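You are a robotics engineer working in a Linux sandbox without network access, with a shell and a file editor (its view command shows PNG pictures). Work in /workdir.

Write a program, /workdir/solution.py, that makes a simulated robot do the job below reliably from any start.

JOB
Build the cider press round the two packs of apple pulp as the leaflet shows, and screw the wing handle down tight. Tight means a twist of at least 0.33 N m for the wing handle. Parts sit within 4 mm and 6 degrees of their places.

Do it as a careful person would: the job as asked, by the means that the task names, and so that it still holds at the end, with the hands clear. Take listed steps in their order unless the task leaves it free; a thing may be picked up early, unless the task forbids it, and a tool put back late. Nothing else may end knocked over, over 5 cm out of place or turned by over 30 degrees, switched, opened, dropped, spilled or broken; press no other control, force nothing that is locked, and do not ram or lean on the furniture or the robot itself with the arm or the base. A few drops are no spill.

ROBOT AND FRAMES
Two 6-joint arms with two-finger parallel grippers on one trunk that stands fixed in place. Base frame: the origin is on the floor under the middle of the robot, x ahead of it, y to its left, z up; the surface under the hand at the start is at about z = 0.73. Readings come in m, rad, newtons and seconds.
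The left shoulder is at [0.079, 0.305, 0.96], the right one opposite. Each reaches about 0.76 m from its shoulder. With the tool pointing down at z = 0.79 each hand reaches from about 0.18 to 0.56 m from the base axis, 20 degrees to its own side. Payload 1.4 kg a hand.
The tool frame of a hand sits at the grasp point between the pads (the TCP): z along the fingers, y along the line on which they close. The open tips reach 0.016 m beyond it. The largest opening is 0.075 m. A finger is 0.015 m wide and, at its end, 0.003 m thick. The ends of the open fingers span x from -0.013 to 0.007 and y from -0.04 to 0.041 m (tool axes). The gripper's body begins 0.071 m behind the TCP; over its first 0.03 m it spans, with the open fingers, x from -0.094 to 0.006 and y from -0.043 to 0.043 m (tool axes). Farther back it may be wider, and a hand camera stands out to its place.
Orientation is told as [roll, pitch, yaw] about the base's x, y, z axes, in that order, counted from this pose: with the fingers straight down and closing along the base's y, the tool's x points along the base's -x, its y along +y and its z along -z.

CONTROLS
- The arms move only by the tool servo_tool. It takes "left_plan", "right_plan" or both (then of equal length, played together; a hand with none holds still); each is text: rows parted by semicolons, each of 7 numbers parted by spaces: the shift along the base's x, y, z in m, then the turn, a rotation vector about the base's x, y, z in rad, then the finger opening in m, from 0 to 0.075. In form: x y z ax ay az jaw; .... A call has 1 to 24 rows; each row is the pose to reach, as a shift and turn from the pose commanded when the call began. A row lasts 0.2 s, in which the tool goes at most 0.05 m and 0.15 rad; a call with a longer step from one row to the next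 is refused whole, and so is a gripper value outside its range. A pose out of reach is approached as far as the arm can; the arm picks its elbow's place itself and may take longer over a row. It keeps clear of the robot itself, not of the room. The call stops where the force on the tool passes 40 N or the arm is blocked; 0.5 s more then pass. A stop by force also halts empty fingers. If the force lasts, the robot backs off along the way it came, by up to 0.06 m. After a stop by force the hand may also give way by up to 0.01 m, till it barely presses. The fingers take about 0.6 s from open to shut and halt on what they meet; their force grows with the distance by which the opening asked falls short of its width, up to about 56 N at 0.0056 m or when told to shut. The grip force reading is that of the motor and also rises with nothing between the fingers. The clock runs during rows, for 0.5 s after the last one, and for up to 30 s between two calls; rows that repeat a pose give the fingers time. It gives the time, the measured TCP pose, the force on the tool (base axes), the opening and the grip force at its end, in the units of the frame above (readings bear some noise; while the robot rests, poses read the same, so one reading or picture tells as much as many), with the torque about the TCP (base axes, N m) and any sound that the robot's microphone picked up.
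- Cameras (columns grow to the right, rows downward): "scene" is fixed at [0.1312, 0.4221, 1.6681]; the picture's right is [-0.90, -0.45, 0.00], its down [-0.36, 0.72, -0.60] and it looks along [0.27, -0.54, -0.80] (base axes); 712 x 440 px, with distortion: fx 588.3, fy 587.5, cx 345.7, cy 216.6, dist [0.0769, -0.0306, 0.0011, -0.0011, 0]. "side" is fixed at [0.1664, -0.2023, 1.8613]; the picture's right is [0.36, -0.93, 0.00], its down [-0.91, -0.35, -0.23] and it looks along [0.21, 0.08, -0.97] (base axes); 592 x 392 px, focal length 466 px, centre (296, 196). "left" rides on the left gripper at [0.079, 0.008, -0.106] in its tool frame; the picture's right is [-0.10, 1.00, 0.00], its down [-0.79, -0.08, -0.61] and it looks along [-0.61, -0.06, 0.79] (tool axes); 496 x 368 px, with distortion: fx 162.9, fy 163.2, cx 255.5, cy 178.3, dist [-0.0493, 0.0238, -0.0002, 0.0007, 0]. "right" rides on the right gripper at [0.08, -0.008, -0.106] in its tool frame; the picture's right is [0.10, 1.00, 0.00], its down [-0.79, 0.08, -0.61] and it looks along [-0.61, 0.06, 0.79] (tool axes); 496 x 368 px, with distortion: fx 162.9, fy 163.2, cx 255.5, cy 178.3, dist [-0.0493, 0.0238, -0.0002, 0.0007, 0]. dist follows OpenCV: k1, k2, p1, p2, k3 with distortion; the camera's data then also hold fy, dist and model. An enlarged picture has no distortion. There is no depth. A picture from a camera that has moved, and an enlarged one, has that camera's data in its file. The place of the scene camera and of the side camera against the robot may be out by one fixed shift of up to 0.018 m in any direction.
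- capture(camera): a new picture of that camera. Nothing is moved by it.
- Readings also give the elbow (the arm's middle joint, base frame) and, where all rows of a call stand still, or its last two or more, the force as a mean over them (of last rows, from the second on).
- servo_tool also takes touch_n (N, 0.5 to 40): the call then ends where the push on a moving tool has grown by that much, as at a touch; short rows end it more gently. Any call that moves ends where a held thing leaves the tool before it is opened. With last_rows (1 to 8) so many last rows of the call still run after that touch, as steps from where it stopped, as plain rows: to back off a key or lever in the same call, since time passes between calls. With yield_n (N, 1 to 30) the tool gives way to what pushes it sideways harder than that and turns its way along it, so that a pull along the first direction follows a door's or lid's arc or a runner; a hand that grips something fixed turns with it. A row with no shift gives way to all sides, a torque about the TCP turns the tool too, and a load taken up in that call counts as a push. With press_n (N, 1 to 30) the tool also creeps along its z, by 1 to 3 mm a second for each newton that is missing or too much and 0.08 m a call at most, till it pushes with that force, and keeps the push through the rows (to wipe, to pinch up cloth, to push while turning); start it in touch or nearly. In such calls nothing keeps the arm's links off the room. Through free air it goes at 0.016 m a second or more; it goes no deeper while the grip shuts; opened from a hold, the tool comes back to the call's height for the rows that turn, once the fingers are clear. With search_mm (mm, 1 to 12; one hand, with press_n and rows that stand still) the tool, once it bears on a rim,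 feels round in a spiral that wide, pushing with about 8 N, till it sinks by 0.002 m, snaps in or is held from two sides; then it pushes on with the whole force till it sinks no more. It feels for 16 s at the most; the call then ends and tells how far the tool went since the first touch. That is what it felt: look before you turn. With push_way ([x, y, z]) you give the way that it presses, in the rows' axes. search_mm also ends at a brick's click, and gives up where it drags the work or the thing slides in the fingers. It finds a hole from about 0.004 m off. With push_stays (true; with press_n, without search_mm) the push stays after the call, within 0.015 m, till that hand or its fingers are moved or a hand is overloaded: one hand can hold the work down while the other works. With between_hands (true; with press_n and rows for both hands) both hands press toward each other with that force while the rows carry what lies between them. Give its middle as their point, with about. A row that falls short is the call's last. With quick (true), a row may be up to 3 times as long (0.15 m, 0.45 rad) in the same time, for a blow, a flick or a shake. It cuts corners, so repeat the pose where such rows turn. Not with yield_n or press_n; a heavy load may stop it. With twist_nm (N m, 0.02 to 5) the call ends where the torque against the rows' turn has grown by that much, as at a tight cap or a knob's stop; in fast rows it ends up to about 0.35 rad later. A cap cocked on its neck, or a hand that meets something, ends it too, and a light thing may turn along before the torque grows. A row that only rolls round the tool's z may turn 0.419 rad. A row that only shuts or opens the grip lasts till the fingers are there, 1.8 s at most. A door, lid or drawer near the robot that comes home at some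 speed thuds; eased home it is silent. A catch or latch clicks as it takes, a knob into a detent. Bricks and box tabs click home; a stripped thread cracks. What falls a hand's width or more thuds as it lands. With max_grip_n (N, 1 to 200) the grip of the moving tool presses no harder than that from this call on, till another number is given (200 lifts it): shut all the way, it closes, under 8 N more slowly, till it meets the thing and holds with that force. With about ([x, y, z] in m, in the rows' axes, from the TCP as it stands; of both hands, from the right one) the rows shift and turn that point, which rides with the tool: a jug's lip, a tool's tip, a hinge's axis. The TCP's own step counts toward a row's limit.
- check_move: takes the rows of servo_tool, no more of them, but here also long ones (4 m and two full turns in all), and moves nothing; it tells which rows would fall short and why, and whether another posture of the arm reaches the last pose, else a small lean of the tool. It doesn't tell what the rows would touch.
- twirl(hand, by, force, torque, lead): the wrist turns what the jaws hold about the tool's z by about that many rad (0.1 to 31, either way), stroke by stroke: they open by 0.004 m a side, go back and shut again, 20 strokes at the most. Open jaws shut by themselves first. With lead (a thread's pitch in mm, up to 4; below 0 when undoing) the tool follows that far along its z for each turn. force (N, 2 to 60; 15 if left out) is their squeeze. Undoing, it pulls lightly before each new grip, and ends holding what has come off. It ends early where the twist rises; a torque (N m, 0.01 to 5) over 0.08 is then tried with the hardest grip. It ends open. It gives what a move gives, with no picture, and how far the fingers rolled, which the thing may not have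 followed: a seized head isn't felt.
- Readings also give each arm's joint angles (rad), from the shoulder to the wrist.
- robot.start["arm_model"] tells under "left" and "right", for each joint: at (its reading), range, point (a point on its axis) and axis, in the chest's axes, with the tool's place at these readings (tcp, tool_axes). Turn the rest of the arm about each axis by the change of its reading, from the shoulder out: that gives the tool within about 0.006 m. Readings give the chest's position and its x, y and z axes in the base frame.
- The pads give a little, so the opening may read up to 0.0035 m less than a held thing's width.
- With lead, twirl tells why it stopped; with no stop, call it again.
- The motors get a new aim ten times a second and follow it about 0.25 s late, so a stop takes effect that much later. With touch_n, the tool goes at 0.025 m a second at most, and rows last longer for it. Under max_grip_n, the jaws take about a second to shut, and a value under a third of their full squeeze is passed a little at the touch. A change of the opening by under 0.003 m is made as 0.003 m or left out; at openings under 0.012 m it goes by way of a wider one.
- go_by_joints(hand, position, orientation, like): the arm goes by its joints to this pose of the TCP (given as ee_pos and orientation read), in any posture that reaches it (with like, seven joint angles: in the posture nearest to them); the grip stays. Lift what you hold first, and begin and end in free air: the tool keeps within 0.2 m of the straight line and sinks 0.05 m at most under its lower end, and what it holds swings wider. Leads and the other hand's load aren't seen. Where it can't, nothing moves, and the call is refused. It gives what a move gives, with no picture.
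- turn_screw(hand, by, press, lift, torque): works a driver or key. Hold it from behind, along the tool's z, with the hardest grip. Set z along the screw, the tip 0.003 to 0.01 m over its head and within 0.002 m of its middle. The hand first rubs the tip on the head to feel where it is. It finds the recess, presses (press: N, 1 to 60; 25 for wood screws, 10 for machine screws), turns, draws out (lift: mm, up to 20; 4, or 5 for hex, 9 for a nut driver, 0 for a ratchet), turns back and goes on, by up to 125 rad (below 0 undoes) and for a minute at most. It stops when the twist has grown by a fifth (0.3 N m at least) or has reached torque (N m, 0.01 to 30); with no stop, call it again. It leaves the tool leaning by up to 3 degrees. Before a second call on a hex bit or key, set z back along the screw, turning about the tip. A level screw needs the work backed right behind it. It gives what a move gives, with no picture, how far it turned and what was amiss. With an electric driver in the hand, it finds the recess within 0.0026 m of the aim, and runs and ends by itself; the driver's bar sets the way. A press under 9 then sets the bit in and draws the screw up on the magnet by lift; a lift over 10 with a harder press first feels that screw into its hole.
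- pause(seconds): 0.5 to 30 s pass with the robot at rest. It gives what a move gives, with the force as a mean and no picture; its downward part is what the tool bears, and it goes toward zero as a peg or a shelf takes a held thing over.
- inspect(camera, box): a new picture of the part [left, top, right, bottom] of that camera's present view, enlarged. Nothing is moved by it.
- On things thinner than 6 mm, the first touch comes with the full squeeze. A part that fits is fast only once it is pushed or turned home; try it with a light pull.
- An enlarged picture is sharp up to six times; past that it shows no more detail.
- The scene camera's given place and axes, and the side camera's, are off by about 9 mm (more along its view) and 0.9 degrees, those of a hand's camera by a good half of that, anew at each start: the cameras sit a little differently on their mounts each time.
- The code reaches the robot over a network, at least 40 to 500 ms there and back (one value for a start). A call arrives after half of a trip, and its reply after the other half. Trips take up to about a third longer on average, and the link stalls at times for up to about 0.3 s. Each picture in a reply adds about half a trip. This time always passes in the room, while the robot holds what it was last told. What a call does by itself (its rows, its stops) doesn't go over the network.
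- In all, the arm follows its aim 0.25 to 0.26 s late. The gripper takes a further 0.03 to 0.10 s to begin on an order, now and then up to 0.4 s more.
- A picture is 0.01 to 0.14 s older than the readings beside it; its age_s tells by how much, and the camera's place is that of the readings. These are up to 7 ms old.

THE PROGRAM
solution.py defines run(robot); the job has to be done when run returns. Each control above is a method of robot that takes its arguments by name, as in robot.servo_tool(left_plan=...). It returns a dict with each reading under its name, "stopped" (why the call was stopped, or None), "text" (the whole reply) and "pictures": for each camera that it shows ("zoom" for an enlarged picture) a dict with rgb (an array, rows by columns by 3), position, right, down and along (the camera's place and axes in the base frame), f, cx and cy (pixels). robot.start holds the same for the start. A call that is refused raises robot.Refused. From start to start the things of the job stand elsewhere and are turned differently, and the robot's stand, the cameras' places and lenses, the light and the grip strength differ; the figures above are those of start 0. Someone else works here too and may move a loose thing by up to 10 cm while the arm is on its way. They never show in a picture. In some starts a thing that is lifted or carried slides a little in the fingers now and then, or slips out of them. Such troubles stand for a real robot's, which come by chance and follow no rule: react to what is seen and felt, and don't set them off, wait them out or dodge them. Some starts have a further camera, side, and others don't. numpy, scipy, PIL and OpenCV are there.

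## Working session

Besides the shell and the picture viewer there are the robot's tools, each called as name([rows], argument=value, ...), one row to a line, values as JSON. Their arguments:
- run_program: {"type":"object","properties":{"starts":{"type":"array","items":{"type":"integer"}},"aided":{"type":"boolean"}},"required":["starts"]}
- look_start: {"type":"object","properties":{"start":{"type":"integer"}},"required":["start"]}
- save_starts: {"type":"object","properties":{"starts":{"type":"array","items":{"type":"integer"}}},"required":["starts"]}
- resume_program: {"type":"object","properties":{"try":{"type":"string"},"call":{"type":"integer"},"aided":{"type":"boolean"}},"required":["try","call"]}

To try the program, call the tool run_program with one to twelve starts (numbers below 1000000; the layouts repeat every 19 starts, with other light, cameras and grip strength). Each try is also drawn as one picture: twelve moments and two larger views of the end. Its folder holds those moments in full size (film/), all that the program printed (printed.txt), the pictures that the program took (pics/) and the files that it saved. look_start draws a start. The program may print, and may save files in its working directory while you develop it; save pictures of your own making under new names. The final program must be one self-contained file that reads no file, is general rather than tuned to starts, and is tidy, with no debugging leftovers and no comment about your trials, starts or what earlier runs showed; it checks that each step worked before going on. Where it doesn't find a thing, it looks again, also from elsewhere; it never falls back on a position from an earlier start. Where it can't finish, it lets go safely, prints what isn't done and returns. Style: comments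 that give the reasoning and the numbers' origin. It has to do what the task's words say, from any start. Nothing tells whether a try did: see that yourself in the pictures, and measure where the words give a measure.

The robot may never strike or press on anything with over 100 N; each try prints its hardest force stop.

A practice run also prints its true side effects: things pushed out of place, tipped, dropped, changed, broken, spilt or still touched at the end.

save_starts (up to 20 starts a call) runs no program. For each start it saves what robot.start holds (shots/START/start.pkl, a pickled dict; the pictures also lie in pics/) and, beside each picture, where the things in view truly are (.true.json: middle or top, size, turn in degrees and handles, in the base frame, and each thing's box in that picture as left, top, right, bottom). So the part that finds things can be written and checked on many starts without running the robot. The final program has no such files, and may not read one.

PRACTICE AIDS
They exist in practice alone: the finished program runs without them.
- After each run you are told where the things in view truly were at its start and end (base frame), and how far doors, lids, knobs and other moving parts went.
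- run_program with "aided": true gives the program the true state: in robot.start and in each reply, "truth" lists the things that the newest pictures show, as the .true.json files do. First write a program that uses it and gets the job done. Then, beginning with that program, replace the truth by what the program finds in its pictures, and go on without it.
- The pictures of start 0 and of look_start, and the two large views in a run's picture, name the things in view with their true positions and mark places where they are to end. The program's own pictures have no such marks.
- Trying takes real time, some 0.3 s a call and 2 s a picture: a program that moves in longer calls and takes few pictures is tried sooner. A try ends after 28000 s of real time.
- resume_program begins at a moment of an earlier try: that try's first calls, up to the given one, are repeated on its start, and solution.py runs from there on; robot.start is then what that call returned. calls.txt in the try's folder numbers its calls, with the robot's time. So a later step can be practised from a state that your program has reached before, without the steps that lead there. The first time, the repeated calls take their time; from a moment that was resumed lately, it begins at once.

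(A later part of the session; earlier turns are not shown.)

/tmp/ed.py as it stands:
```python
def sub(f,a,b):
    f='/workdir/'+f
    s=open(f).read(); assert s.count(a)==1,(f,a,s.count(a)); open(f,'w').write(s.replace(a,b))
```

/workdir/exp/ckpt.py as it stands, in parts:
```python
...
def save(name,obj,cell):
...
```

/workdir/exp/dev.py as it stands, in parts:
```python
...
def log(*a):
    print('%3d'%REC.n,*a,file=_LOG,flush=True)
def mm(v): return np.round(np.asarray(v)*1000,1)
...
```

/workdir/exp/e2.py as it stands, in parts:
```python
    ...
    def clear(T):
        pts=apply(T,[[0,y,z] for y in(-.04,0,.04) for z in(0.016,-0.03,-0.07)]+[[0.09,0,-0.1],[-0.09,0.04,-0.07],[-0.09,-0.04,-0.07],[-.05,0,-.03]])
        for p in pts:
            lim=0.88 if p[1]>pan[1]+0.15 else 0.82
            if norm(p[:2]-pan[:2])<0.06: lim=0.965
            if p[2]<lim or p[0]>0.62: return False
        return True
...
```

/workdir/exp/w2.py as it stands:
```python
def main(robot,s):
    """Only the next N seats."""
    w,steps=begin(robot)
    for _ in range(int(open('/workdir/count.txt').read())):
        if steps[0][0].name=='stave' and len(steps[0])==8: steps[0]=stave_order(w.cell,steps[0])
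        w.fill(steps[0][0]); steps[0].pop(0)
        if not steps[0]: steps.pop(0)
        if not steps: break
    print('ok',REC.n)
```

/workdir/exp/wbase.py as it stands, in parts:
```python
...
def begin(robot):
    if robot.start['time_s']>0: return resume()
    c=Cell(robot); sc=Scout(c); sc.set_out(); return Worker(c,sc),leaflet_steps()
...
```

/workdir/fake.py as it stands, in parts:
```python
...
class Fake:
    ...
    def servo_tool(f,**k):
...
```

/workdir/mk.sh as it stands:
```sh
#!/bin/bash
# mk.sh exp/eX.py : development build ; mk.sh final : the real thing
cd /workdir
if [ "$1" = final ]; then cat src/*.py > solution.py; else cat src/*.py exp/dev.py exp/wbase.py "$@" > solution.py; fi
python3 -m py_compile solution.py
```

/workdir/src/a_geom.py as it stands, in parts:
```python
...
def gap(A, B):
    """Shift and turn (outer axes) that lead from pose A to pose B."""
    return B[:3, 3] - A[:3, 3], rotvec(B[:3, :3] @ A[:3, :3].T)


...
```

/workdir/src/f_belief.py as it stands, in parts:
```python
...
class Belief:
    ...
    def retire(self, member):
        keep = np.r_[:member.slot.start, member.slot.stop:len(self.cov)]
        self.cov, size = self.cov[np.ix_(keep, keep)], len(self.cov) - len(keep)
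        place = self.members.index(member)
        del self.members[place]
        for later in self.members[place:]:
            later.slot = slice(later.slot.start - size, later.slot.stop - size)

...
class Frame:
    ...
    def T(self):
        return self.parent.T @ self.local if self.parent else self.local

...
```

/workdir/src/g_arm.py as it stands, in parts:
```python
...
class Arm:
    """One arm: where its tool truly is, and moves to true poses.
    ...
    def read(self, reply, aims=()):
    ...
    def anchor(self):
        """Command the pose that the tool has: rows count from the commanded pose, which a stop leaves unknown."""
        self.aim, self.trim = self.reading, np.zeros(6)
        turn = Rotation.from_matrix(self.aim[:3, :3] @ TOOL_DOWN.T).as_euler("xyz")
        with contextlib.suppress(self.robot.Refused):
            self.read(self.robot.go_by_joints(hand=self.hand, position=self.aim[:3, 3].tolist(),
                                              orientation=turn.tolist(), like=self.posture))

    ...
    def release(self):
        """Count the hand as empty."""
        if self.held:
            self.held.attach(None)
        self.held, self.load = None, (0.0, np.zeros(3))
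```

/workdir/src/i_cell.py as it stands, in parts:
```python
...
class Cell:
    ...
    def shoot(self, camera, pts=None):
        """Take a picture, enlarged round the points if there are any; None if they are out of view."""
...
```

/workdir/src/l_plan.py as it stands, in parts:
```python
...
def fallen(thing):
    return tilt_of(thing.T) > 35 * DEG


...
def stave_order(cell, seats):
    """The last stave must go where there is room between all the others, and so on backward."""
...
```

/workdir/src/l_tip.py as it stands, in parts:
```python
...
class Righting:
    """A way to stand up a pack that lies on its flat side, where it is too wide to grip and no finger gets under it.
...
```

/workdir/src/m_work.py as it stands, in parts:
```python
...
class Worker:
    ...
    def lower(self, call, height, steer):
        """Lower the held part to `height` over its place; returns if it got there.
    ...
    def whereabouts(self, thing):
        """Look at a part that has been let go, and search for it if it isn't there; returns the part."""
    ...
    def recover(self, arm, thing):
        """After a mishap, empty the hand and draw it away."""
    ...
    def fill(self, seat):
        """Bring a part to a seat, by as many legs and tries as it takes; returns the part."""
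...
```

```bash
cd /workdir; grep -v " see " runs/037_start38/log.txt | cut -c1-175
echo "034_start33 203" > resume.txt; echo 3 > count.txt
```

```text
353 PLAN stave -22 right w11 z106: [0.62 0.02] e22 o22 d0 c0.4 > [ 0.59 -0.25] e22 o22 d9 c0.9 SEAT 1s
367 taken gap 10.0 width 11.0 F [-2.3 -0.1 -1.1] aim-read [ 0.4 -0.1  4.3] grip 56.1
368 in hand [1.2 0.1 2.1] [-0.22 -1.48 -0.26] 
368    off [  48.  -268.9   20.3] [-1.24  0.79 14.12] F [-2.3 -0.1 -1.1] aim-read [ 0.4 -0.1  4.3] gap 10.0 t 767.0
371 in hand [0.2 0.1 3.5] [-0.21 -0.87 -0.36] REVISED [ 0.59 -0.25] e23 o22 d9 c0.8
371    off [-10.1  -3.2  26.4] [ 1.04 -0.3   0.12] F [ 1.1 -0.3 -0.3] aim-read [ 0.4 -1.7  7.3] gap 10.0 t 773.4
375 in hand [-0.  -0.  -0.1] [-0.09  0.33  0.05] 
375    off [ 0.6 -0.2 22.4] [ 0.31 -0.16 -0.02] F [ 2.8 -0.6 -0.3] aim-read [ 0.4 -2.2  7.1] gap 10.0 t 776.6
379 lower from off [-0.4  0.7 22.1] [-0.06  0.15  0.03] F [ 1.3 -0.8 -0.3] aim-read [ 0.4 -0.4  3.9] gap 10.0 t 785.4
381 lower to 10 True off [-0.1  0.8 11.8] [0.03 0.09 0.27] F [-1.3  0.7  0.6] aim-read [-0.4  1.  -1.6] gap 10.0 t 789.3
381 lower from off [-0.1  0.8 11.8] [0.03 0.09 0.27] F [-1.3  0.7  0.6] aim-read [-0.4  1.  -1.6] gap 10.0 t 789.3
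383 lower to 8 True off [-0.2  0.7  9. ] [0.04 0.1  0.21] F [ 0.4 -0.5  0.8] aim-read [-0.5  0.9 -0.8] gap 10.0 t 792.7
389 SEATED stave [-0.2  0.6 -0.3] [0.67 0.52 0.68] t 798.7
```

resume_program(try="034_start33", call=203)

```text
start 33: the program ran to its end; ended at 568 s after 147 calls; force stops 0; side effects: none; picture: runs/038_start33/film.png
truly, at the start (base frame, m): press pan middle [0.474, 0.018, 0.838], turned -86.0 degrees; oak stave middle [0.615, 0.325, 0.796], turned -90.0 degrees; oak stave middle [0.615, 0.235, 0.796], turned -90.0 degrees; oak stave middle [0.56, 0.325, 0.796], turned -90.0 degrees; oak stave middle [0.56, 0.235, 0.796], turned -90.0 degrees; oak stave middle [0.505, 0.325, 0.796], turned -90.0 degrees; oak stave middle [0.505, 0.235, 0.796], turned -90.0 degrees; oak stave middle [0.45, 0.325, 0.796], turned -90.0 degrees; oak stave middle [0.45, 0.235, 0.796], turned -90.0 degrees; pack of apple pulp middle [0.368, 0.392, 0.786], turned -51.0 degrees; half round plate middle [0.436, -0.233, 0.757], turned -89.0 degrees; pack of apple pulp middle [0.359, 0.22, 0.786], turned -146.0 degrees; half round plate middle [0.439, -0.345, 0.757], turned -89.0 degrees; basket hoop middle [0.551, -0.256, 0.759], turned -89.0 degrees; bridge block middle [0.57, -0.369, 0.751], turned -89.0 degrees; thrust collar middle [0.343, -0.376, 0.746], turned -117.0 degrees
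truly, at the end (base frame, m): press pan middle [0.474, 0.018, 0.838], turned -86.0 degrees; oak stave middle [0.615, 0.325, 0.796], turned -90.0 degrees; oak stave middle [0.514, -0.036, 0.817], turned -153.0 degrees; oak stave middle [0.56, 0.325, 0.796], turned -90.0 degrees; oak stave middle [0.56, 0.235, 0.796], turned -90.0 degrees; oak stave middle [0.505, 0.325, 0.796], turned -90.0 degrees; oak stave middle [0.432, -0.009, 0.817], turned -63.0 degrees; oak stave middle [0.459, 0.074, 0.817], turned -153.0 degrees; oak stave middle [0.467, -0.039, 0.817], turned -18.0 degrees; pack of apple pulp middle [0.459, 0.016, 0.807], turned 94.0 degrees; half round plate middle [0.436, -0.233, 0.757], turned -89.0 degrees; pack of apple pulp middle [0.515, 0.021, 0.807], turned -86.0 degrees; half round plate middle [0.439, -0.345, 0.757], turned -89.0 degrees; basket hoop middle [0.551, -0.256, 0.759], turned -89.0 degrees; bridge block middle [0.57, -0.369, 0.751], turned -89.0 degrees; thrust collar middle [0.343, -0.376, 0.746], turned -117.0 degrees
ok 350
```

```bash
cd /workdir; grep -E "PLAN|lower|SEATED|TROUBLE" runs/038_start33/log.txt | cut -c1-165
```

```text
203 PLAN stave 112 left w42 z98: [0.45 0.32] e22 o22 d0 c0.0 > [0.46 0.07] e22 o22 d1 c0.1 SEAT 3s
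227 lower from off [-1.9 -0.8 19.8] [ 0.18  0.53 -0.13] F [ 0.  -0.1 -1.4] aim-read [2.3 0.1 5.4] gap 41.0 t 393.4
229 lower to 10 True off [ 0.5  0.4 11.8] [ 0.28 -0.15 -0.25] F [-1.3  0.9  2.2] aim-read [ 0.9  0.1 -2.1] gap 41.0 t 396.7
229 lower from off [ 0.5  0.4 11.8] [ 0.28 -0.15 -0.25] F [-1.3  0.9  2.2] aim-read [ 0.9  0.1 -2.1] gap 41.0 t 396.7
234 lower to 0 True off [0.7 0.8 0.9] [ 0.78  0.11 -0.21] F [ 0.3 -0.4  0. ] aim-read [0.7 0.2 1.9] gap 41.0 t 407.3
239 SEATED stave [ 0.2 -0.1 -0.7] [0.09 0.04 0.07] t 412.1
239 PLAN stave -157 left w11 z106: [0.51 0.23] e44 o22 d0 c0.2 > [ 0.43 -0.01] e45 o22 d5 c0.4 SEAT 2s
266 lower from off [ 0.8 -1.3 22.3] [-0.27 -0.12  0.09] F [ 5.9 -4.7 -0.8] aim-read [ 1.6 -2.3  4.8] gap 10.0 t 447.5
270 lower to 10 True off [ 0.1 -0.2  8.3] [-0.   -0.1   0.01] F [-0.7  1.2 -0.9] aim-read [ 1.5 -1.7  2. ] gap 10.0 t 455.2
270 lower from off [ 0.1 -0.2  8.3] [-0.   -0.1   0.01] F [-0.7  1.2 -0.9] aim-read [ 1.5 -1.7  2. ] gap 10.0 t 455.2
272 lower to 4 True off [ 0.2 -0.4  4.7] [ 0.04 -0.07  0.01] F [-0.9  0.5  0. ] aim-read [ 1.6 -1.2 -0.2] gap 10.0 t 457.6
277 SEATED stave [-0.3  0.1 -0.7] [-0.14  0.21 -0.1 ] t 462.4
277 PLAN stave -67 left w42 z98: [0.61 0.23] e37 o22 d0 c0.0 > [0.45 0.25] e37 o22 d1 c1.3 REST 3s
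301 lower from off [-0.1 -0.3 26.3] [-0.12  0.11  0.28] F [-1.   0.2  0.5] aim-read [ 3.4 -0.5  2.4] gap 41.1 t 494.2
305 lower to 15 True off [ 1.6  0.8 16.4] [ 0.22 -0.05  0.18] F [-0.7 -0.6 -1.4] aim-read [1.1 0.1 1.7] gap 41.0 t 501.6
305 lower from off [ 1.6  0.8 16.4] [ 0.22 -0.05  0.18] F [-0.7 -0.6 -1.4] aim-read [1.1 0.1 1.7] gap 41.0 t 501.6
306 lower to 0 True off [1.2 0.6 0.9] [ 0.15 -0.03  0.16] F [ 1.3 -0.4 -0.1] aim-read [ 1.4 -0.3  1.2] gap 41.0 t 503.8
311 NOT SEATED, rests at [0.451 0.256 0.796] up [-0. -0.  1.]
311 PLAN stave -67 right w11 z111: [0.45 0.26] e15 o22 d0 c0.4 > [ 0.52 -0.04] e15 o22 d9 c0.5 SEAT 2s
341 lower from off [ 0.1 -0.7 20.9] [-0.13 -0.06 -0.22] F [0.1 0.8 0.5] aim-read [1.6 0.3 4.6] gap 9.9 t 554.5
345 lower to 10 True off [ 0.3 -0.7  7.7] [-0.16 -0.09  0.06] F [-0.8  0.1 -0.3] aim-read [1.3 0.6 3.5] gap 9.9 t 562.7
345 lower from off [ 0.3 -0.7  7.7] [-0.16 -0.09  0.06] F [-0.8  0.1 -0.3] aim-read [1.3 0.6 3.5] gap 9.9 t 562.7
345 lower to 8 True off [ 0.3 -0.7  7.7] [-0.16 -0.09  0.06] F [-0.8  0.1 -0.3] aim-read [1.3 0.6 3.5] gap 9.9 t 562.7
350 SEATED stave [ 0.1 -0.1 -0.9] [0.01 0.02 0.61] t 567.5
```

```bash
cd /workdir; for d in runs/02[0-9]_* runs/03[0-4]_*; do if [ -f $d/log.txt ]; then n=$(grep -c -i -E "thud|left the|slip" $d/log.txt); if [ $n -gt 0 ]; then echo "== $d"; grep -E -i -B400 -m2 "thud|left the|slip" $d/log.txt | grep -E "PLAN|taken|>>|in hand" | tail -5 | cut -c1-210; grep -E "TROUBLE" $d/log.txt | head -4 | cut -c1-150; fi; fi; done 2>/dev/null | head -90
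```

```text
== runs/027_start24
148 in hand [ 2.   0.6 -0.4] [ 1.48 -1.46 -2.84] REVISED [0.45 0.03] e58 o12 d1 c1.1
162 PLAN stave -22 right w11 z106: [0.44 0.26] e22 o22 d0 c0.0 > [ 0.52 -0.04] e22 o22 d5 c0.3 SEAT 1s
177 taken gap 10.0 width 11.0 F [ 1.2  1.8 -0.8] aim-read [0.6 2.2 9.4] grip 57.8
178 in hand [-2.9 -0.  -1.5] [ 0.03 -0.59 -0.21] REVISED [ 0.52 -0.04] e23 o22 d9 c0.5
179    >> servo_tool stopped in row 6 (right hand): the held thing left the tool; the commanded pose is now the measured one ['stopped in row 6 (right hand): the held thing left the tool; the commanded pose is 
179 TROUBLE the right arm was stopped: stopped in row 6 (right hand): the held thing left the tool; the commanded pose is now the measured one held Tr
201 TROUBLE over: found anew moved [ -72.3  119.4 -176. ] up [ 1.   -0.01 -0.  ]
201 TROUBLE, giving up Traceback (most recent call last):
== runs/027_start25
449 in hand [ 0.6 -0.1 -0.2] [-0.14 -0.1   0.05] 
453 in hand [ 0.9 -0.1 -0.4] [ 0.17 -0.91  0.12] 
459 in hand [ 2.  -0.  -0.9] [ 0.16 -0.92 -0.22] 
472 PLAN hoop 0 left w5 z32: [ 0.56 -0.02] e52 o22 d0 c0.8 > [0.55 0.26] e52 o22 d5 c0.4 SEAT 0s
486    >> servo_tool stopped in row 9 (left hand): the held thing left the tool; the commanded pose is now the measured one ['stopped in row 9 (left hand): the held thing left the tool; the commanded pose is no
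486 TROUBLE the left arm was stopped: stopped in row 9 (left hand): the held thing left the tool; the commanded pose is now the measured one held True
500 TROUBLE over: found anew moved [ -3.7   4.  -34.6] up [-0.  0.  1.]
== runs/027_start29
 56 PLAN pack 0 right w37 z84: [ 0.4  -0.01] e82 o22 d0 c0.0 > [ 0.57 -0.27] e82 o22 d5 c2.2 SEAT 6s
 69 taken gap 37.1 width 37.0 F [-2.5 -3.2 -3.3] aim-read [-0.8  0.3  9.2] grip 58.3
 71 in hand [ 0.2 -0.4  1.7] [ 0.21 -0.57 -0.17] 
 72    >> servo_tool stopped in row 8 (right hand): the held thing left the tool; the commanded pose is now the measured one ['stopped in row 8 (right hand): the held thing left the tool; the commanded pose is 
 72 TROUBLE the right arm was stopped: stopped in row 8 (right hand): the held thing left the tool; the commanded pose is now the measured one held Tr
103 TROUBLE over: found anew moved [  14.6   38.8 -108.8] up [-0.98 -0.19 -0.05]
103 TROUBLE, giving up Traceback (most recent call last):
== runs/029_start4
 73    >> servo_tool stopped in row 5 (left hand): the held thing left the tool; the commanded pose is now the measured one ['stopped in row 5 (left hand): the held thing left the tool; the commanded pose is no
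== runs/030_start4
 65    >> servo_tool stopped in row 6 (left hand): the held thing left the tool; the commanded pose is now the measured one ['stopped in row 6 (left hand): the held thing left the tool; the commanded pose is no
== runs/032_start15
 67 in hand [ 1.5 -0.  -0.3] [-0.06 -0.42 -0.37] 
 71 in hand [ 1.2 -0.  -0.1] [ 0.17 -0.62 -0.34] 
 75 in hand [ 1.  -0.   0.4] [ 0.23 -0.52 -0.39] 
 86 PLAN pack 180 left w38 z84: [0.29 0.56] e83 o22 d0 c0.0 > [0.41 0.17] e82 o6 d1 c1.3 SEAT 2s
 95    >> servo_tool stopped in row 6 (left hand): the held thing left the tool; the commanded pose is now the measured one ['stopped in row 6 (left hand): the held thing left the tool; the commanded pose is no
 95 TROUBLE the left arm was stopped: stopped in row 6 (left hand): the held thing left the tool; the  held True gap 0.0 at [0.286 0.538 0.815] t 174.
109 TROUBLE over: found anew moved [-55.5  50.  -64.4] up [-0.99  0.16  0.  ]
195 TROUBLE the left arm was stopped: stopped in row 7 (left hand): the held thing left the tool; the  held True gap 0.0 at [0.351 0.477 0.831] t 362.
211 TROUBLE over: found anew moved [ -0.4  -1.6 -34.8] up [-0.  0.  1.]
```

```bash
cd /workdir; cat > exp/w3.py <<'EOF'
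# drop test: the fingers are opened on the way, to practise the recovery
_DROP={}
_run=Arm.run
def run_(arm,aims):
    if not (arm.held and _DROP): return _run(arm,aims)
    if _DROP['skip']>0: _DROP['skip']-=1; return _run(arm,aims)
    r=min(_DROP['row'],len(aims)-2); _DROP.clear()
    rows=[np.r_[np.concatenate(gap(arm.aim,T)),arm.jaw if k<r else min(0.075,arm.opening+0.008)] for k,T in enumerate(aims[:r+2])]
    reply=arm.robot.servo_tool(**{arm.hand+'_plan':'; '.join(' '.join('%.5f'%v for v in row) for row in rows)})
    arm.read(reply); arm.aim=aims[r+1]
    if reply['stopped']: arm.anchor()
    arm.jaw=0.0; _run(arm,[arm.aim]*2)
    log('TROUBLE DROPPED',arm.held.name,'row',r,'from',np.round(arm.held.middle,3),'up',np.round(arm.held.T[2,:3],2),'gap',mm(arm.opening))
    save('ck%d.pkl'%REC.n,(WW,STEPS,arm,arm.held),WW.cell)
    return 'dropped'
Arm.run=run_
def snap(w):
    c=w.cell
    for n in ('scene','side'):
        if n in c.cameras: c.belief.retire(c.shoot(c.cameras[n]))
def main(robot,s):
    global WW,STEPS
    rng=np.random.default_rng(s)
    w,steps,*held=begin(robot); WW,STEPS=w,steps; out=[]
    if held:
        arm,thing=held
        try:
            w.recover(arm,thing); thing=w.whereabouts(thing)
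            others=[t for t in w.cell.things if t.name==thing.name and t is not thing and not t.fitted]
            for t in others: t.fitted=True
            w.fill(steps[0][0]); print('recovered',REC.n)
        except Trouble as e: log('TROUBLE UNRECOVERED',e); print('UNRECOVERED',e,REC.n)
        return
    while steps:
        if steps[0][0].name=='stave' and len(steps[0])==8: steps[0]=stave_order(w.cell,steps[0])
        seat=steps[0][0]; n=REC.n
        test=rng.random()<CHANCE.get(seat.name,0.8)
        if test:
            lift=rng.random()<0.4
            _DROP.update(skip=0 if lift else 1,row=int(rng.integers(5,9) if lift else rng.integers(3,12)))
        try:
            w.fill(seat); out+=[seat.name+' ok']*test
        except Trouble as e:
            log('TROUBLE UNRECOVERED',seat.name,e); out+=[seat.name+' LOST']; _DROP.clear()
            for arm in w.cell.arms.values(): arm.release()
            if seat.name!='stave': break
            for t in [t for t in w.cell.things if t.name=='stave' and not t.fitted and fallen(t)]: t.fitted=True
        steps[0].pop(0)
        if not steps[0]: steps.pop(0)
    print(out)
CHANCE={'stave':0.6,'pack':0.0}
EOF
./mk.sh exp/w3.py; cat exp/ckpt.py | head -50
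```

```text
import pickle,copyreg,zlib
def _mine(c): return isinstance(c,type) and globals().get(c.__name__) is c and c.__module__==Arm.__module__
def _blank(c): return c.__new__(c)
def _view(d):
    v=View.__new__(View); v.__dict__.update(d); v.rgb=cv2.imdecode(v.rgb,1); v.colour=colour_of(v.rgb); return v
def _named(kinds):
    d={'cls:'+k:v for k,v in globals().items() if _mine(v)}
    d.update({'PALM':PALM,'SH':SHOULDER,'STALK':STALK,'F1':FINGERS[1],'F-1':FINGERS[-1],**{'L%d'%j:s for j,s in LIMBS}})
    for k,v in kinds.items(): d['kind:'+k]=v; d['shape:'+k]=v.shape
    d['kinds']=kinds; d['robot']=globals().get('REC'); return d
class _Call:
    def __init__(s,f): s.f=f
    def __call__(s,*a): return s.f(*a)
_CALLS={'blank':_Call(_blank),'view':_Call(_view)}
def save(name,obj,cell):
    ids={id(v):k for k,v in {**_named(cell.kinds),**_CALLS}.items() if v is not None}
    class P(pickle.Pickler):
        def persistent_id(s,o): return ids.get(id(o))
        def reducer_override(s,o):
            if type(o) is View: return _CALLS['view'],({**o.__dict__,'fields':{},'colour':None,'rgb':cv2.imencode('.png',o.rgb)[1]},)
            if _mine(type(o)): return _CALLS['blank'],(type(o),),o.__dict__
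            return NotImplemented
    with open(name,'wb') as f: P(f).dump(obj)
_KINDS=[]
def load(name):
    if not _KINDS: _KINDS.append(part_kinds())
    d={**_named(_KINDS[0]),**_CALLS}
    class U(pickle.Unpickler):
        def persistent_load(s,k): return d.get(k)
    return U(open(name,'rb')).load()
```

run_program(starts=[1,2,3,5])

```text
start 1: the program ran to its end; ended at 6660 s after 3343 calls; force stops 0; side effects: none; picture: runs/039_start1/film.png
truly, at the start (base frame, m): press pan middle [0.422, -0.007, 0.838], turned -80.0 degrees; oak stave middle [0.565, 0.328, 0.796], turned -91.0 degrees; oak stave middle [0.564, 0.238, 0.796], turned -91.0 degrees; oak stave middle [0.51, 0.328, 0.796], turned -91.0 degrees; oak stave middle [0.509, 0.238, 0.796], turned -91.0 degrees; oak stave middle [0.455, 0.329, 0.796], turned -91.0 degrees; oak stave middle [0.454, 0.239, 0.796], turned -91.0 degrees; oak stave middle [0.4, 0.329, 0.796], turned -91.0 degrees; oak stave middle [0.399, 0.239, 0.796], turned -91.0 degrees; pack of apple pulp middle [0.327, 0.394, 0.786], turned 158.0 degrees; half round plate middle [0.398, -0.256, 0.757], turned -87.0 degrees; pack of apple pulp middle [0.324, 0.204, 0.786], turned 127.0 degrees; half round plate middle [0.405, -0.368, 0.757], turned -87.0 degrees; basket hoop middle [0.513, -0.275, 0.759], turned -87.0 degrees; bridge block middle [0.537, -0.387, 0.751], turned -87.0 degrees; thrust collar middle [0.297, -0.377, 0.745], turned -26.0 degrees
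truly, at the end (base frame, m): press pan middle [0.422, -0.007, 0.838], turned -80.0 degrees; oak stave middle [0.495, -0.018, 0.817], turned -102.0 degrees; oak stave middle [0.572, 0.071, 0.758], turned -66.0 degrees; oak stave middle [0.511, 0.431, 0.757], turned 89.0 degrees; oak stave middle [0.467, -0.056, 0.817], turned -147.0 degrees; oak stave middle [0.401, 0.047, 0.817], turned -147.0 degrees; oak stave middle [0.348, 0.128, 0.756], turned -91.0 degrees; oak stave middle [0.353, 0.232, 0.76], turned 86.0 degrees; oak stave middle [0.425, 0.293, 0.76], turned -94.0 degrees; pack of apple pulp middle [0.406, -0.006, 0.807], turned 100.0 degrees; half round plate middle [0.404, -0.011, 0.872], turned 100.0 degrees; pack of apple pulp middle [0.462, 0.0, 0.807], turned -80.0 degrees; half round plate middle [0.462, 0.0, 0.872], turned -80.0 degrees; basket hoop middle [0.435, -0.005, 0.881], turned -80.0 degrees; bridge block middle [0.434, -0.005, 0.903], turned -80.0 degrees; thrust collar middle [0.434, -0.005, 0.922], turned 62.0 degrees
['stave ok', 'stave LOST', 'stave LOST', 'stave LOST', 'stave LOST', 'stave LOST', 'stave ok', 'hoop ok', 'plate ok', 'block ok', 'collar ok', 'wing ok']

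start 2: the program ran to its end; ended at 1888 s after 1065 calls; force stops 0; side effects: none; picture: runs/039_start2/film.png
truly, at the start (base frame, m): press pan middle [0.496, -0.132, 0.838], turned -95.0 degrees; oak stave middle [0.617, 0.254, 0.796], turned -86.0 degrees; oak stave middle [0.624, 0.164, 0.796], turned -86.0 degrees; oak stave middle [0.562, 0.25, 0.796], turned -86.0 degrees; oak stave middle [0.569, 0.16, 0.796], turned -86.0 degrees; oak stave middle [0.507, 0.245, 0.796], turned -86.0 degrees; oak stave middle [0.514, 0.156, 0.796], turned -86.0 degrees; oak stave middle [0.453, 0.241, 0.796], turned -86.0 degrees; oak stave middle [0.459, 0.152, 0.796], turned -86.0 degrees; pack of apple pulp middle [0.403, 0.276, 0.786], turned 105.0 degrees; half round plate middle [0.456, -0.339, 0.757], turned -93.0 degrees; pack of apple pulp middle [0.406, 0.107, 0.786], turned -60.0 degrees; half round plate middle [0.45, -0.451, 0.757], turned -93.0 degrees; basket hoop middle [0.568, -0.372, 0.759], turned -93.0 degrees; bridge block middle [0.579, -0.486, 0.751], turned -93.0 degrees; thrust collar middle [0.377, -0.466, 0.746], turned -93.0 degrees
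truly, at the end (base frame, m): press pan middle [0.496, -0.132, 0.838], turned -95.0 degrees; oak stave middle [0.563, -0.161, 0.817], turned -117.0 degrees; oak stave middle [0.418, 0.245, 0.761], turned 127.0 degrees; oak stave middle [0.526, -0.189, 0.818], turned -162.0 degrees; oak stave middle [0.598, 0.136, 0.766], turned 22.0 degrees; oak stave middle [0.567, -0.113, 0.817], turned -72.0 degrees; oak stave middle [0.535, -0.08, 0.818], turned -27.0 degrees; oak stave middle [0.463, 0.119, 0.788], turned -86.0 degrees; oak stave middle [0.425, -0.075, 0.782], turned -173.0 degrees; pack of apple pulp middle [0.479, -0.127, 0.807], turned 85.0 degrees; half round plate middle [0.456, -0.339, 0.757], turned -93.0 degrees; pack of apple pulp middle [0.535, -0.134, 0.807], turned -91.0 degrees; half round plate middle [0.45, -0.451, 0.757], turned -93.0 degrees; basket hoop middle [0.484, -0.131, 0.858], turned -95.0 degrees; bridge block middle [0.579, -0.486, 0.751], turned -93.0 degrees; thrust collar middle [0.377, -0.466, 0.746], turned -93.0 degrees
['stave LOST', 'stave ok', 'stave LOST', 'stave LOST', 'stave LOST', 'hoop LOST']

start 3: the program ran to its end; ended at 2613 s after 1388 calls; force stops 0; side effects: none; picture: runs/039_start3/film.png
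truly, at the start (base frame, m): press pan middle [0.466, 0.043, 0.838], turned -83.0 degrees; oak stave middle [0.563, 0.388, 0.796], turned -91.0 degrees; oak stave middle [0.561, 0.298, 0.796], turned -91.0 degrees; oak stave middle [0.508, 0.389, 0.796], turned -91.0 degrees; oak stave middle [0.506, 0.299, 0.796], turned -91.0 degrees; oak stave middle [0.453, 0.39, 0.796], turned -91.0 degrees; oak stave middle [0.451, 0.3, 0.796], turned -91.0 degrees; oak stave middle [0.398, 0.391, 0.796], turned -91.0 degrees; oak stave middle [0.396, 0.301, 0.796], turned -91.0 degrees; pack of apple pulp middle [0.331, 0.447, 0.786], turned -71.0 degrees; half round plate middle [0.404, -0.194, 0.757], turned -90.0 degrees; pack of apple pulp middle [0.308, 0.303, 0.786], turned 163.0 degrees; half round plate middle [0.408, -0.366, 0.757], turned -114.0 degrees; basket hoop middle [0.536, -0.205, 0.759], turned 2.0 degrees; bridge block middle [0.535, -0.333, 0.751], turned -90.0 degrees; thrust collar middle [0.288, -0.327, 0.743], turned 80.0 degrees
truly, at the end (base frame, m): press pan middle [0.466, 0.043, 0.838], turned -83.0 degrees; oak stave middle [0.42, 0.061, 0.817], turned -106.0 degrees; oak stave middle [0.538, 0.028, 0.817], turned -106.0 degrees; oak stave middle [0.504, 0.499, 0.756], turned 89.0 degrees; oak stave middle [0.505, 0.297, 0.796], turned -90.0 degrees; oak stave middle [0.495, 0.103, 0.817], turned 164.0 degrees; oak stave middle [0.449, 0.208, 0.758], turned 89.0 degrees; oak stave middle [0.395, 0.315, 0.76], turned 138.0 degrees; oak stave middle [0.462, -0.015, 0.817], turned 164.0 degrees; pack of apple pulp middle [0.508, 0.048, 0.807], turned -83.0 degrees; half round plate middle [0.404, -0.194, 0.757], turned -90.0 degrees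; pack of apple pulp middle [0.45, 0.04, 0.807], turned 97.0 degrees; half round plate middle [0.408, -0.366, 0.757], turned -114.0 degrees; basket hoop middle [0.586, -0.054, 0.777], turned 31.0 degrees; bridge block middle [0.535, -0.333, 0.751], turned -90.0 degrees; thrust collar middle [0.288, -0.327, 0.743], turned 80.0 degrees
['stave ok', 'stave LOST', 'stave LOST', 'stave LOST', 'stave LOST', 'hoop LOST']

start 5: the program ran to its end; ended at 1543 s after 992 calls; force stops 0; side effects: none; picture: runs/039_start5/film.png
truly, at the start (base frame, m): press pan middle [0.461, -0.006, 0.838], turned -102.0 degrees; oak stave middle [0.617, 0.333, 0.796], turned -95.0 degrees; oak stave middle [0.609, 0.243, 0.796], turned -95.0 degrees; oak stave middle [0.562, 0.338, 0.796], turned -95.0 degrees; oak stave middle [0.555, 0.248, 0.796], turned -95.0 degrees; oak stave middle [0.507, 0.342, 0.796], turned -95.0 degrees; oak stave middle [0.5, 0.252, 0.796], turned -95.0 degrees; oak stave middle [0.452, 0.347, 0.796], turned -95.0 degrees; oak stave middle [0.445, 0.257, 0.796], turned -95.0 degrees; pack of apple pulp middle [0.386, 0.372, 0.786], turned -4.0 degrees; half round plate middle [0.442, -0.241, 0.757], turned -90.0 degrees; pack of apple pulp middle [0.363, 0.231, 0.786], turned 140.0 degrees; half round plate middle [0.442, -0.353, 0.757], turned -90.0 degrees; basket hoop middle [0.556, -0.267, 0.759], turned -90.0 degrees; bridge block middle [0.573, -0.38, 0.751], turned -90.0 degrees; thrust collar middle [0.371, -0.371, 0.746], turned -90.0 degrees
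truly, at the end (base frame, m): press pan middle [0.461, -0.006, 0.838], turned -102.0 degrees; oak stave middle [0.423, 0.026, 0.817], turned -124.0 degrees; oak stave middle [0.439, -0.059, 0.817], turned -34.0 degrees; oak stave middle [0.534, 0.003, 0.817], turned 101.0 degrees; oak stave middle [0.516, 0.132, 0.74], turned -50.0 degrees; oak stave middle [0.462, 0.053, 0.817], turned -169.0 degrees; oak stave middle [0.525, -0.042, 0.817], turned -124.0 degrees; oak stave middle [0.378, 0.355, 0.744], turned -95.0 degrees; oak stave middle [0.485, -0.068, 0.817], turned 11.0 degrees; pack of apple pulp middle [0.501, -0.014, 0.807], turned -103.0 degrees; half round plate middle [0.442, -0.241, 0.757], turned -90.0 degrees; pack of apple pulp middle [0.446, -0.001, 0.807], turned 78.0 degrees; half round plate middle [0.442, -0.353, 0.757], turned -90.0 degrees; basket hoop middle [0.566, -0.167, 0.766], turned -97.0 degrees; bridge block middle [0.573, -0.38, 0.751], turned -90.0 degrees; thrust collar middle [0.371, -0.371, 0.746], turned -90.0 degrees
['stave ok', 'stave LOST', 'stave ok', 'stave LOST', 'hoop LOST']
```

```bash
cd /workdir; for s in 1 2 3 5; do echo "== $s"; W=150 ./lg 039_start$s "TROUBLE" | sed 's/TROUBLE //' | grep -v "stopped: dropped"; done; ls runs/039_start1/film | head -20
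```

```text
== 1
168 DROPPED stave row 5 from [0.449 0.181 0.961] up [-0.14 -0.19  0.97] gap 0.0
207 over: found anew moved [  59.1  101.1 -164.5] up [-0.01  0.    1.  ]
229 the stave is not in the fingers as it was held True gap 8.5 at [0.507 0.278 0.834] t 459.7
257 over: found anew moved [ -1.1   1.9 -79.7] up [ 0.01 -0.    1.  ]
274 the fingers have missed the stave held False gap 32.9 at [0.51  0.282 0.795] t 536.7
360 over: found anew moved [-54.1   0.9  -9.3] up [0.02 0.01 1.  ]
368 the stave is not where it was held False gap 32.9 at [0.455 0.283 0.786] t 722.5
376 the stave is not where it was held False gap 32.9 at [0.455 0.282 0.786] t 731.3
396 no free way for the right arm held True gap 8.9 at [0.456 0.278 0.825] t 754.4
520 over: found anew moved [108.3  52.5  -1. ] up [-0.02  0.    1.  ]
525 the stave is not where it was held False gap 32.9 at [0.507 0.28  0.794] t 970.3
541 over: found anew moved [0.4 1.7 1.4] up [0.   0.01 1.  ]
546 the stave is not where it was held False gap 32.9 at [0.507 0.281 0.795] t 1000.8
555 the stave is not where it was held False gap 32.9 at [0.508 0.282 0.792] t 1015.3
572 the fingers have missed the stave held False gap 32.9 at [0.508 0.282 0.794] t 1042.9
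594 the fingers have missed the stave held False gap 32.9 at [0.508 0.281 0.795] t 1067.4
609 the fingers have missed the stave held False gap 32.9 at [0.509 0.282 0.795] t 1091.5
617 over: same moved [ -1.3 -42.    1.7] up [-0.01  0.    1.  ]
632 no free way for the left arm held True gap 41.1 at [0.506 0.241 0.838] t 1124.7
693 the stave is not where it was held False gap 64.0 at [0.453 0.24  0.795] t 1229.9
784 over: found anew moved [ -4.6 -11.5  -4.7] up [ 0.09 -0.03  1.  ]
790 the stave is not where it was held False gap 64.0 at [0.449 0.229 0.79 ] t 1424.0
871 over: found anew moved [-12.6  29.2  -2.4] up [-0.11 -0.    0.99]
875 the stave is not where it was held False gap 64.0 at [0.436 0.258 0.788] t 1586.5
967 over: found anew moved [-0.2  0.2 -5.7] up [-0.07 -0.    1.  ]
972 the stave is not where it was held False gap 64.0 at [0.436 0.258 0.782] t 1786.2
979 over: same moved [-12.6   2.8  -0.3] up [ 0.21 -0.06  0.98]
985 the stave is not where it was held False gap 32.9 at [0.423 0.261 0.782] t 1807.7
1088 UNRECOVERED stave not to be seen: stave
1103 DROPPED stave row 3 from [0.379 0.29  0.908] up [0.04 0.08 1.  ] gap 0.0
1199 over: found anew moved [  67.5  -60.4 -120.9] up [ 0.22 -0.03  0.98]
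1206 the stave is not where it was held False gap 32.9 at [0.446 0.229 0.787] t 2288.7
1215 over: same moved [ 4.2 -0.1 10. ] up [-0.05  0.03  1.  ]
1222 the stave is not where it was held False gap 32.9 at [0.45  0.229 0.797] t 2316.3
1317 UNRECOVERED stave not to be seen: stave
1354 the stave is not where it was held False gap 64.4 at [0.508 0.241 0.795] t 2581.0
1370 over: found anew moved [-78.8  17.2 -12. ] up [-0.18  0.01  0.98]
1375 the stave is not where it was held False gap 64.4 at [0.43  0.258 0.783] t 2612.4
1471 over: found anew moved [16.  14.   6.6] up [ 0.22 -0.08  0.97]
1486 the fingers have missed the stave held False gap 64.4 at [0.446 0.272 0.789] t 2854.7
1494 the stave is not where it was held False gap 64.4 at [0.446 0.272 0.79 ] t 2865.2
1509 over: found anew moved [54.4  6.8 -2.2] up [ 0.27 -0.01  0.96]
1514 the stave is not where it was held False gap 33.3 at [0.5   0.279 0.788] t 2893.9
1605 UNRECOVERED stave not to be seen: stave
1609 the stave is not where it was held False gap 33.3 at [0.509 0.331 0.795] t 3105.7
1703 over: found anew moved [-104.7  -66.8   -4.9] up [0.21 0.07 0.98]
1710 the stave is not where it was held False gap 32.9 at [0.404 0.264 0.79 ] t 3337.3
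1806 over: found anew moved [43.   7.7 -5.4] up [ 0.23 -0.07  0.97]
1810 the stave is not where it was held False gap 33.3 at [0.447 0.273 0.785] t 3553.2
1901 over: found anew moved [-54.6  -5.5   5.2] up [ 0.18 -0.1   0.98]
1907 the stave is not where it was held False gap 32.9 at [0.392 0.267 0.79 ] t 3764.4
2006 over: found anew moved [ 97.1 -37.8  -1.8] up [-0.06 -0.02  1.  ]
2010 the stave is not where it was held False gap 33.3 at [0.489 0.229 0.788] t 4003.3
2102 over: found anew moved [-53.6  29.4   0.7] up [-0.13  0.    0.99]
2109 the stave is not where it was held False gap 33.3 at [0.436 0.259 0.789] t 4219.8
2144 over: found anew moved [10.6 15.8 -1.3] up [ 0.23 -0.09  0.97]
2151 the stave is not where it was held False gap 32.9 at [0.446 0.275 0.788] t 4306.3
2187 over: found anew moved [-5.3 52.9  0.5] up [-0.04 -0.1   0.99]
2193 the stave is not where it was held False gap 33.3 at [0.441 0.328 0.788] t 4396.9
2285 over: found anew moved [ -4.7 -68.6  -1.1] up [-0.1   0.01  0.99]
2292 the stave is not where it was held False gap 33.3 at [0.436 0.259 0.787] t 4608.0
2384 over: found anew moved [-44.    7.9   3. ] up [ 0.18 -0.07  0.98]
2390 the stave is not where it was held False gap 32.9 at [0.392 0.267 0.79 ] t 4826.9
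2481 over: found anew moved [ 46.9 -37.2  -2.8] up [-0.05 -0.03  1.  ]
2485 the stave is not where it was held False gap 33.3 at [0.439 0.229 0.787] t 5055.5
2502 over: found anew moved [ 8.4 50.3 -3.2] up [ 0.23 -0.03  0.97]
2506 the stave is not where it was held False gap 33.3 at [0.451 0.284 0.778] t 5086.2
2601 UNRECOVERED stave not to be seen: stave
2617 DROPPED stave row 10 from [0.495 0.04  0.85 ] up [ 0. -0.  1.] gap 0.0
2694 over: found anew moved [-49.1 212.3 -59.1] up [ 0.23 -0.08  0.97]
2700 the stave is not where it was held False gap 32.9 at [0.446 0.252 0.791] t 5508.0
2797 over: found anew moved [ -6.2 -22.5  -2.9] up [-0.06 -0.02  1.  ]
2803 the stave is not where it was held False gap 32.9 at [0.439 0.229 0.788] t 5721.9
2819 over: found anew moved [-4.7 47.2 -2.2] up [ 0.2  -0.01  0.98]
2824 the stave is not where it was held False gap 64.0 at [0.434 0.277 0.786] t 5747.9
2916 UNRECOVERED stave not to be seen: stave
2929 DROPPED stave row 5 from [0.566 0.33  0.842] up [ 0.01 -0.01  1.  ] gap 0.0
2948 the fingers have missed the stave held False gap 64.4 at [0.565 0.33  0.84 ] t 5988.6
2957 the stave is not where it was held False gap 64.4 at [0.564 0.33  0.838] t 6003.3
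2974 over: found anew moved [ -0.1   0.2 -42.2] up [ 0. -0.  1.]
3014 DROPPED hoop row 3 from [ 0.514 -0.266  0.914] up [-0.02 -0.01  1.  ] gap 0.0
3030 over: found anew moved [   4.8   -4.9 -155.8] up [-0.    0.01  1.  ]
3074 DROPPED plate row 5 from [ 0.518 -0.275  0.889] up [0.13 0.04 0.99] gap 0.0
3091 over: found anew moved [ -27.4  -33.1 -132.5] up [ 0.04 -0.01  1.  ]
3175 DROPPED block row 11 from [ 0.51  -0.103  0.937] up [-0.04 -0.    1.  ] gap 0.0
3192 over: found anew moved [  20.1  -37.7 -196.5] up [0. 0. 1.]
3234 DROPPED collar row 5 from [ 0.369 -0.328  0.81 ] up [ 0.46 -0.01  0.89] gap 0.0
3250 over: found anew moved [ -7.6 -15.8 -65.3] up [ 0.03 -0.    1.  ]
3294 DROPPED wing row 6 from [ 0.301 -0.267  0.794] up [ 0.03 -0.04  1.  ] gap 0.0
3310 over: found anew moved [ -6.1  16.9 -42. ] up [0.01 0.   1.  ]
== 2
181 DROPPED stave row 10 from [ 0.473 -0.062  0.859] up [0.01 0.01 1.  ] gap 0.0
277 UNRECOVERED stave not to be seen: stave
290 DROPPED stave row 7 from [0.512 0.157 0.839] up [ 0.01 -0.    1.  ] gap 0.0
306 over: found anew moved [ -0.1   1.3 -43. ] up [-0.  0.  1.]
351 DROPPED stave row 5 from [0.489 0.073 0.857] up [ 0.   -0.01  1.  ] gap 0.0
440 UNRECOVERED stave not to be seen: stave
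452 the right arm was stopped: stopped in row 7 (right hand): the held thing left the tool; th held True gap 0.0 at [0.568 0.161 0.826] t 798.
471 over: found anew moved [  1.7   2.  -29.5] up [0.05 0.05 1.  ]
487 DROPPED stave row 7 from [0.569 0.159 0.84 ] up [0.05 0.03 1.  ] gap 0.0
582 UNRECOVERED stave not to be seen: stave
666 DROPPED stave row 8 from [0.458 0.145 0.836] up [ 0.01 -0.    1.  ] gap 0.0
683 over: found anew moved [ 37.3  41.  -43.7] up [ 0.06 -0.06  1.  ]
690 the stave is not where it was held False gap 33.1 at [0.496 0.186 0.793] t 1229.5
785 UNRECOVERED stave not to be seen: stave
805 something holds the left hand back held True gap 41.0 at [0.474 0.139 0.829] t 1442.9
882 DROPPED hoop row 6 from [ 0.572 -0.371  0.79 ] up [-0.03  0.01  1.  ] gap 0.0
890 over: same moved [ -3.8  -0.7 -31.3] up [0. 0. 1.]
1065 UNRECOVERED hoop not to be seen: hoop
== 3
210 DROPPED stave row 6 from [0.565 0.299 0.84 ] up [ 0.01 -0.    1.  ] gap 0.0
218 over: same moved [ -5.7  -4.7 -24.4] up [0.01 0.02 1.  ]
231 the fingers have missed the stave held False gap 63.6 at [0.559 0.295 0.816] t 449.8
248 the fingers have missed the stave held False gap 63.3 at [0.559 0.295 0.816] t 471.1
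262 the fingers have missed the stave held False gap 63.9 at [0.559 0.295 0.815] t 487.9
279 the fingers have missed the stave held False gap 63.6 at [0.559 0.293 0.816] t 509.1
296 the fingers have missed the stave held False gap 63.3 at [0.559 0.293 0.816] t 531.0
313 the fingers have missed the stave held False gap 63.9 at [0.559 0.293 0.816] t 552.2
331 the fingers have missed the stave held False gap 63.6 at [0.559 0.293 0.816] t 575.3
349 the fingers have missed the stave held False gap 63.9 at [0.559 0.293 0.816] t 599.0
438 the stave won't go home held True gap 40.8 at [0.397 0.288 0.826] t 751.5
512 DROPPED stave row 6 from [0.399 0.388 0.835] up [-0.01  0.    1.  ] gap 0.0
608 UNRECOVERED stave not to be seen: stave
656 DROPPED stave row 7 from [0.507 0.388 0.836] up [-0.01 -0.01  1.  ] gap 0.0
751 UNRECOVERED stave not to be seen: stave
762 the left arm was stopped: stopped in row 7 (left hand): the held thing left the tool; the  held True gap 0.0 at [0.448 0.297 0.833] t 1400
781 the fingers have missed the stave held False gap 33.0 at [0.445 0.293 0.829] t 1424.0
799 the fingers have missed the stave held False gap 33.0 at [0.447 0.297 0.826] t 1446.2
819 the fingers have missed the stave held False gap 33.0 at [0.447 0.297 0.826] t 1470.1
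838 the fingers have missed the stave held False gap 33.0 at [0.444 0.293 0.825] t 1494.1
846 the stave is not where it was held False gap 33.0 at [0.448 0.294 0.821] t 1505.1
853 over: same moved [  3.7   9.5 -12.5] up [0.01 0.02 1.  ]
865 DROPPED stave row 7 from [0.451 0.305 0.848] up [-0.   -0.02  1.  ] gap 0.0
942 over: found anew moved [-57.1 -26.1 -55.2] up [ 0.03 -0.03  1.  ]
947 the stave is not where it was held False gap 33.0 at [0.395 0.278 0.793] t 1700.7
955 the stave is not where it was held False gap 33.0 at [0.394 0.277 0.794] t 1714.9
963 the stave is not where it was held False gap 33.0 at [0.394 0.277 0.793] t 1724.2
972 the stave is not where it was held False gap 33.0 at [0.394 0.278 0.793] t 1738.9
991 the fingers have missed the stave held False gap 33.0 at [0.394 0.279 0.792] t 1768.4
998 the stave is not where it was held False gap 33.0 at [0.393 0.275 0.793] t 1775.8
1008 the stave is not where it was held False gap 33.0 at [0.393 0.275 0.793] t 1793.2
1034 over: found anew moved [54.4 21.7  0.7] up [0.1  0.02 0.99]
1034 UNRECOVERED stave a stave could not be fitted
1039 the stave is not where it was held False gap 33.0 at [0.447 0.296 0.794] t 1851.2
1075 over: found anew moved [-0.8 11.1  4.1] up [ 0.09 -0.02  1.  ]
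1080 the stave is not where it was held False gap 33.0 at [0.446 0.307 0.798] t 1929.5
1113 over: found anew moved [-0.2 -5.1  1.6] up [ 0.09 -0.1   0.99]
1119 the stave is not where it was held False gap 33.0 at [0.447 0.303 0.799] t 2003.5
1156 UNRECOVERED stave the left arm was stopped: out of reach
1158 the right arm was stopped: out of reach held False gap 33.0 at [0.563 0.386 0.795] t 2080.5
1162 the right arm was stopped: out of reach held False gap 33.0 at [0.562 0.386 0.795] t 2088.3
1166 the right arm was stopped: out of reach held False gap 33.0 at [0.562 0.385 0.796] t 2096.0
1223 DROPPED hoop row 8 from [ 0.597 -0.041  1.048] up [-0.03 -0.47  0.88] gap 0.0
1387 UNRECOVERED hoop not to be seen: hoop
== 5
147 DROPPED stave row 8 from [0.442 0.268 0.837] up [-0.01 -0.    1.  ] gap 0.0
156 the stave is not where it was held False gap 33.0 at [0.443 0.266 0.834] t 268.3
175 over: found anew moved [ -2.5   3.  -38.3] up [-0. -0.  1.]
204 something holds the left hand back held True gap 10.0 at [ 0.479 -0.058  0.833] t 348.5
281 DROPPED stave row 3 from [0.452 0.355 0.96 ] up [-0.    0.01  1.  ] gap 0.0
297 over: found anew moved [ -78.4   10.  -216.9] up [1.   0.01 0.  ]
297 UNRECOVERED stave no grip will bring a stave to its place
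312 DROPPED stave row 5 from [0.497 0.264 0.844] up [-0.01 -0.01  1.  ] gap 0.0
329 over: found anew moved [ -1.6  -1.4 -48.6] up [-0.  0.  1.]
337 something holds the right hand back held False gap 33.0 at [0.497 0.262 0.796] t 572.8
358 the stave has shifted too far in the fingers held True gap 10.0 at [ 0.529 -0.039  0.853] t 598.8
452 DROPPED stave row 11 from [0.446 0.052 0.959] up [-0.12 -0.03  0.99] gap 0.0
468 over: found anew moved [  65.9   88.8 -219.8] up [ 1.    0.06 -0.06]
468 UNRECOVERED stave no grip will bring a stave to its place
623 DROPPED hoop row 8 from [ 0.542 -0.123  0.975] up [ 0.03 -0.03  1.  ] gap 0.0
767 over: found anew moved [   9.3  -36.4 -198.9] up [-0.23 -0.09  0.97]
780 the fingers have missed the hoop held False gap 27.0 at [ 0.551 -0.159  0.776] t 1289.4
797 the fingers have missed the hoop held False gap 27.0 at [ 0.555 -0.159  0.777] t 1310.2
815 the fingers have missed the hoop held False gap 27.0 at [ 0.555 -0.159  0.776] t 1331.8
832 the fingers have missed the hoop held False gap 27.0 at [ 0.555 -0.159  0.777] t 1348.6
847 the fingers have missed the hoop held False gap 27.0 at [ 0.559 -0.16   0.776] t 1366.0
863 the fingers have missed the hoop held False gap 27.0 at [ 0.558 -0.16   0.776] t 1385.2
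883 the fingers have missed the hoop held False gap 27.0 at [ 0.559 -0.16   0.776] t 1411.0
898 the fingers have missed the hoop held False gap 27.0 at [ 0.558 -0.16   0.776] t 1431.4
916 the fingers have missed the hoop held False gap 27.0 at [ 0.56  -0.16   0.777] t 1455.3
931 the fingers have missed the hoop held False gap 27.0 at [ 0.56  -0.16   0.776] t 1471.6
949 the fingers have missed the hoop held False gap 27.0 at [ 0.56  -0.16   0.776] t 1494.3
968 the fingers have missed the hoop held False gap 27.0 at [ 0.56  -0.16   0.776] t 1520.5
976 over: same moved [  1.1   1.3 -11.5] up [0.08 0.03 1.  ]
988 the fingers have missed the hoop held False gap 27.0 at [ 0.561 -0.158  0.765] t 1540.9
992 UNRECOVERED hoop a hoop could not be fitted
00_0s.png
01_125s.png
02_281s.png
03_726s.png
04_1114s.png
05_1699s.png
06_2328s.png
07_3350s.png
08_3925s.png
09_4825s.png
10_5631s.png
11_6660s.png
```

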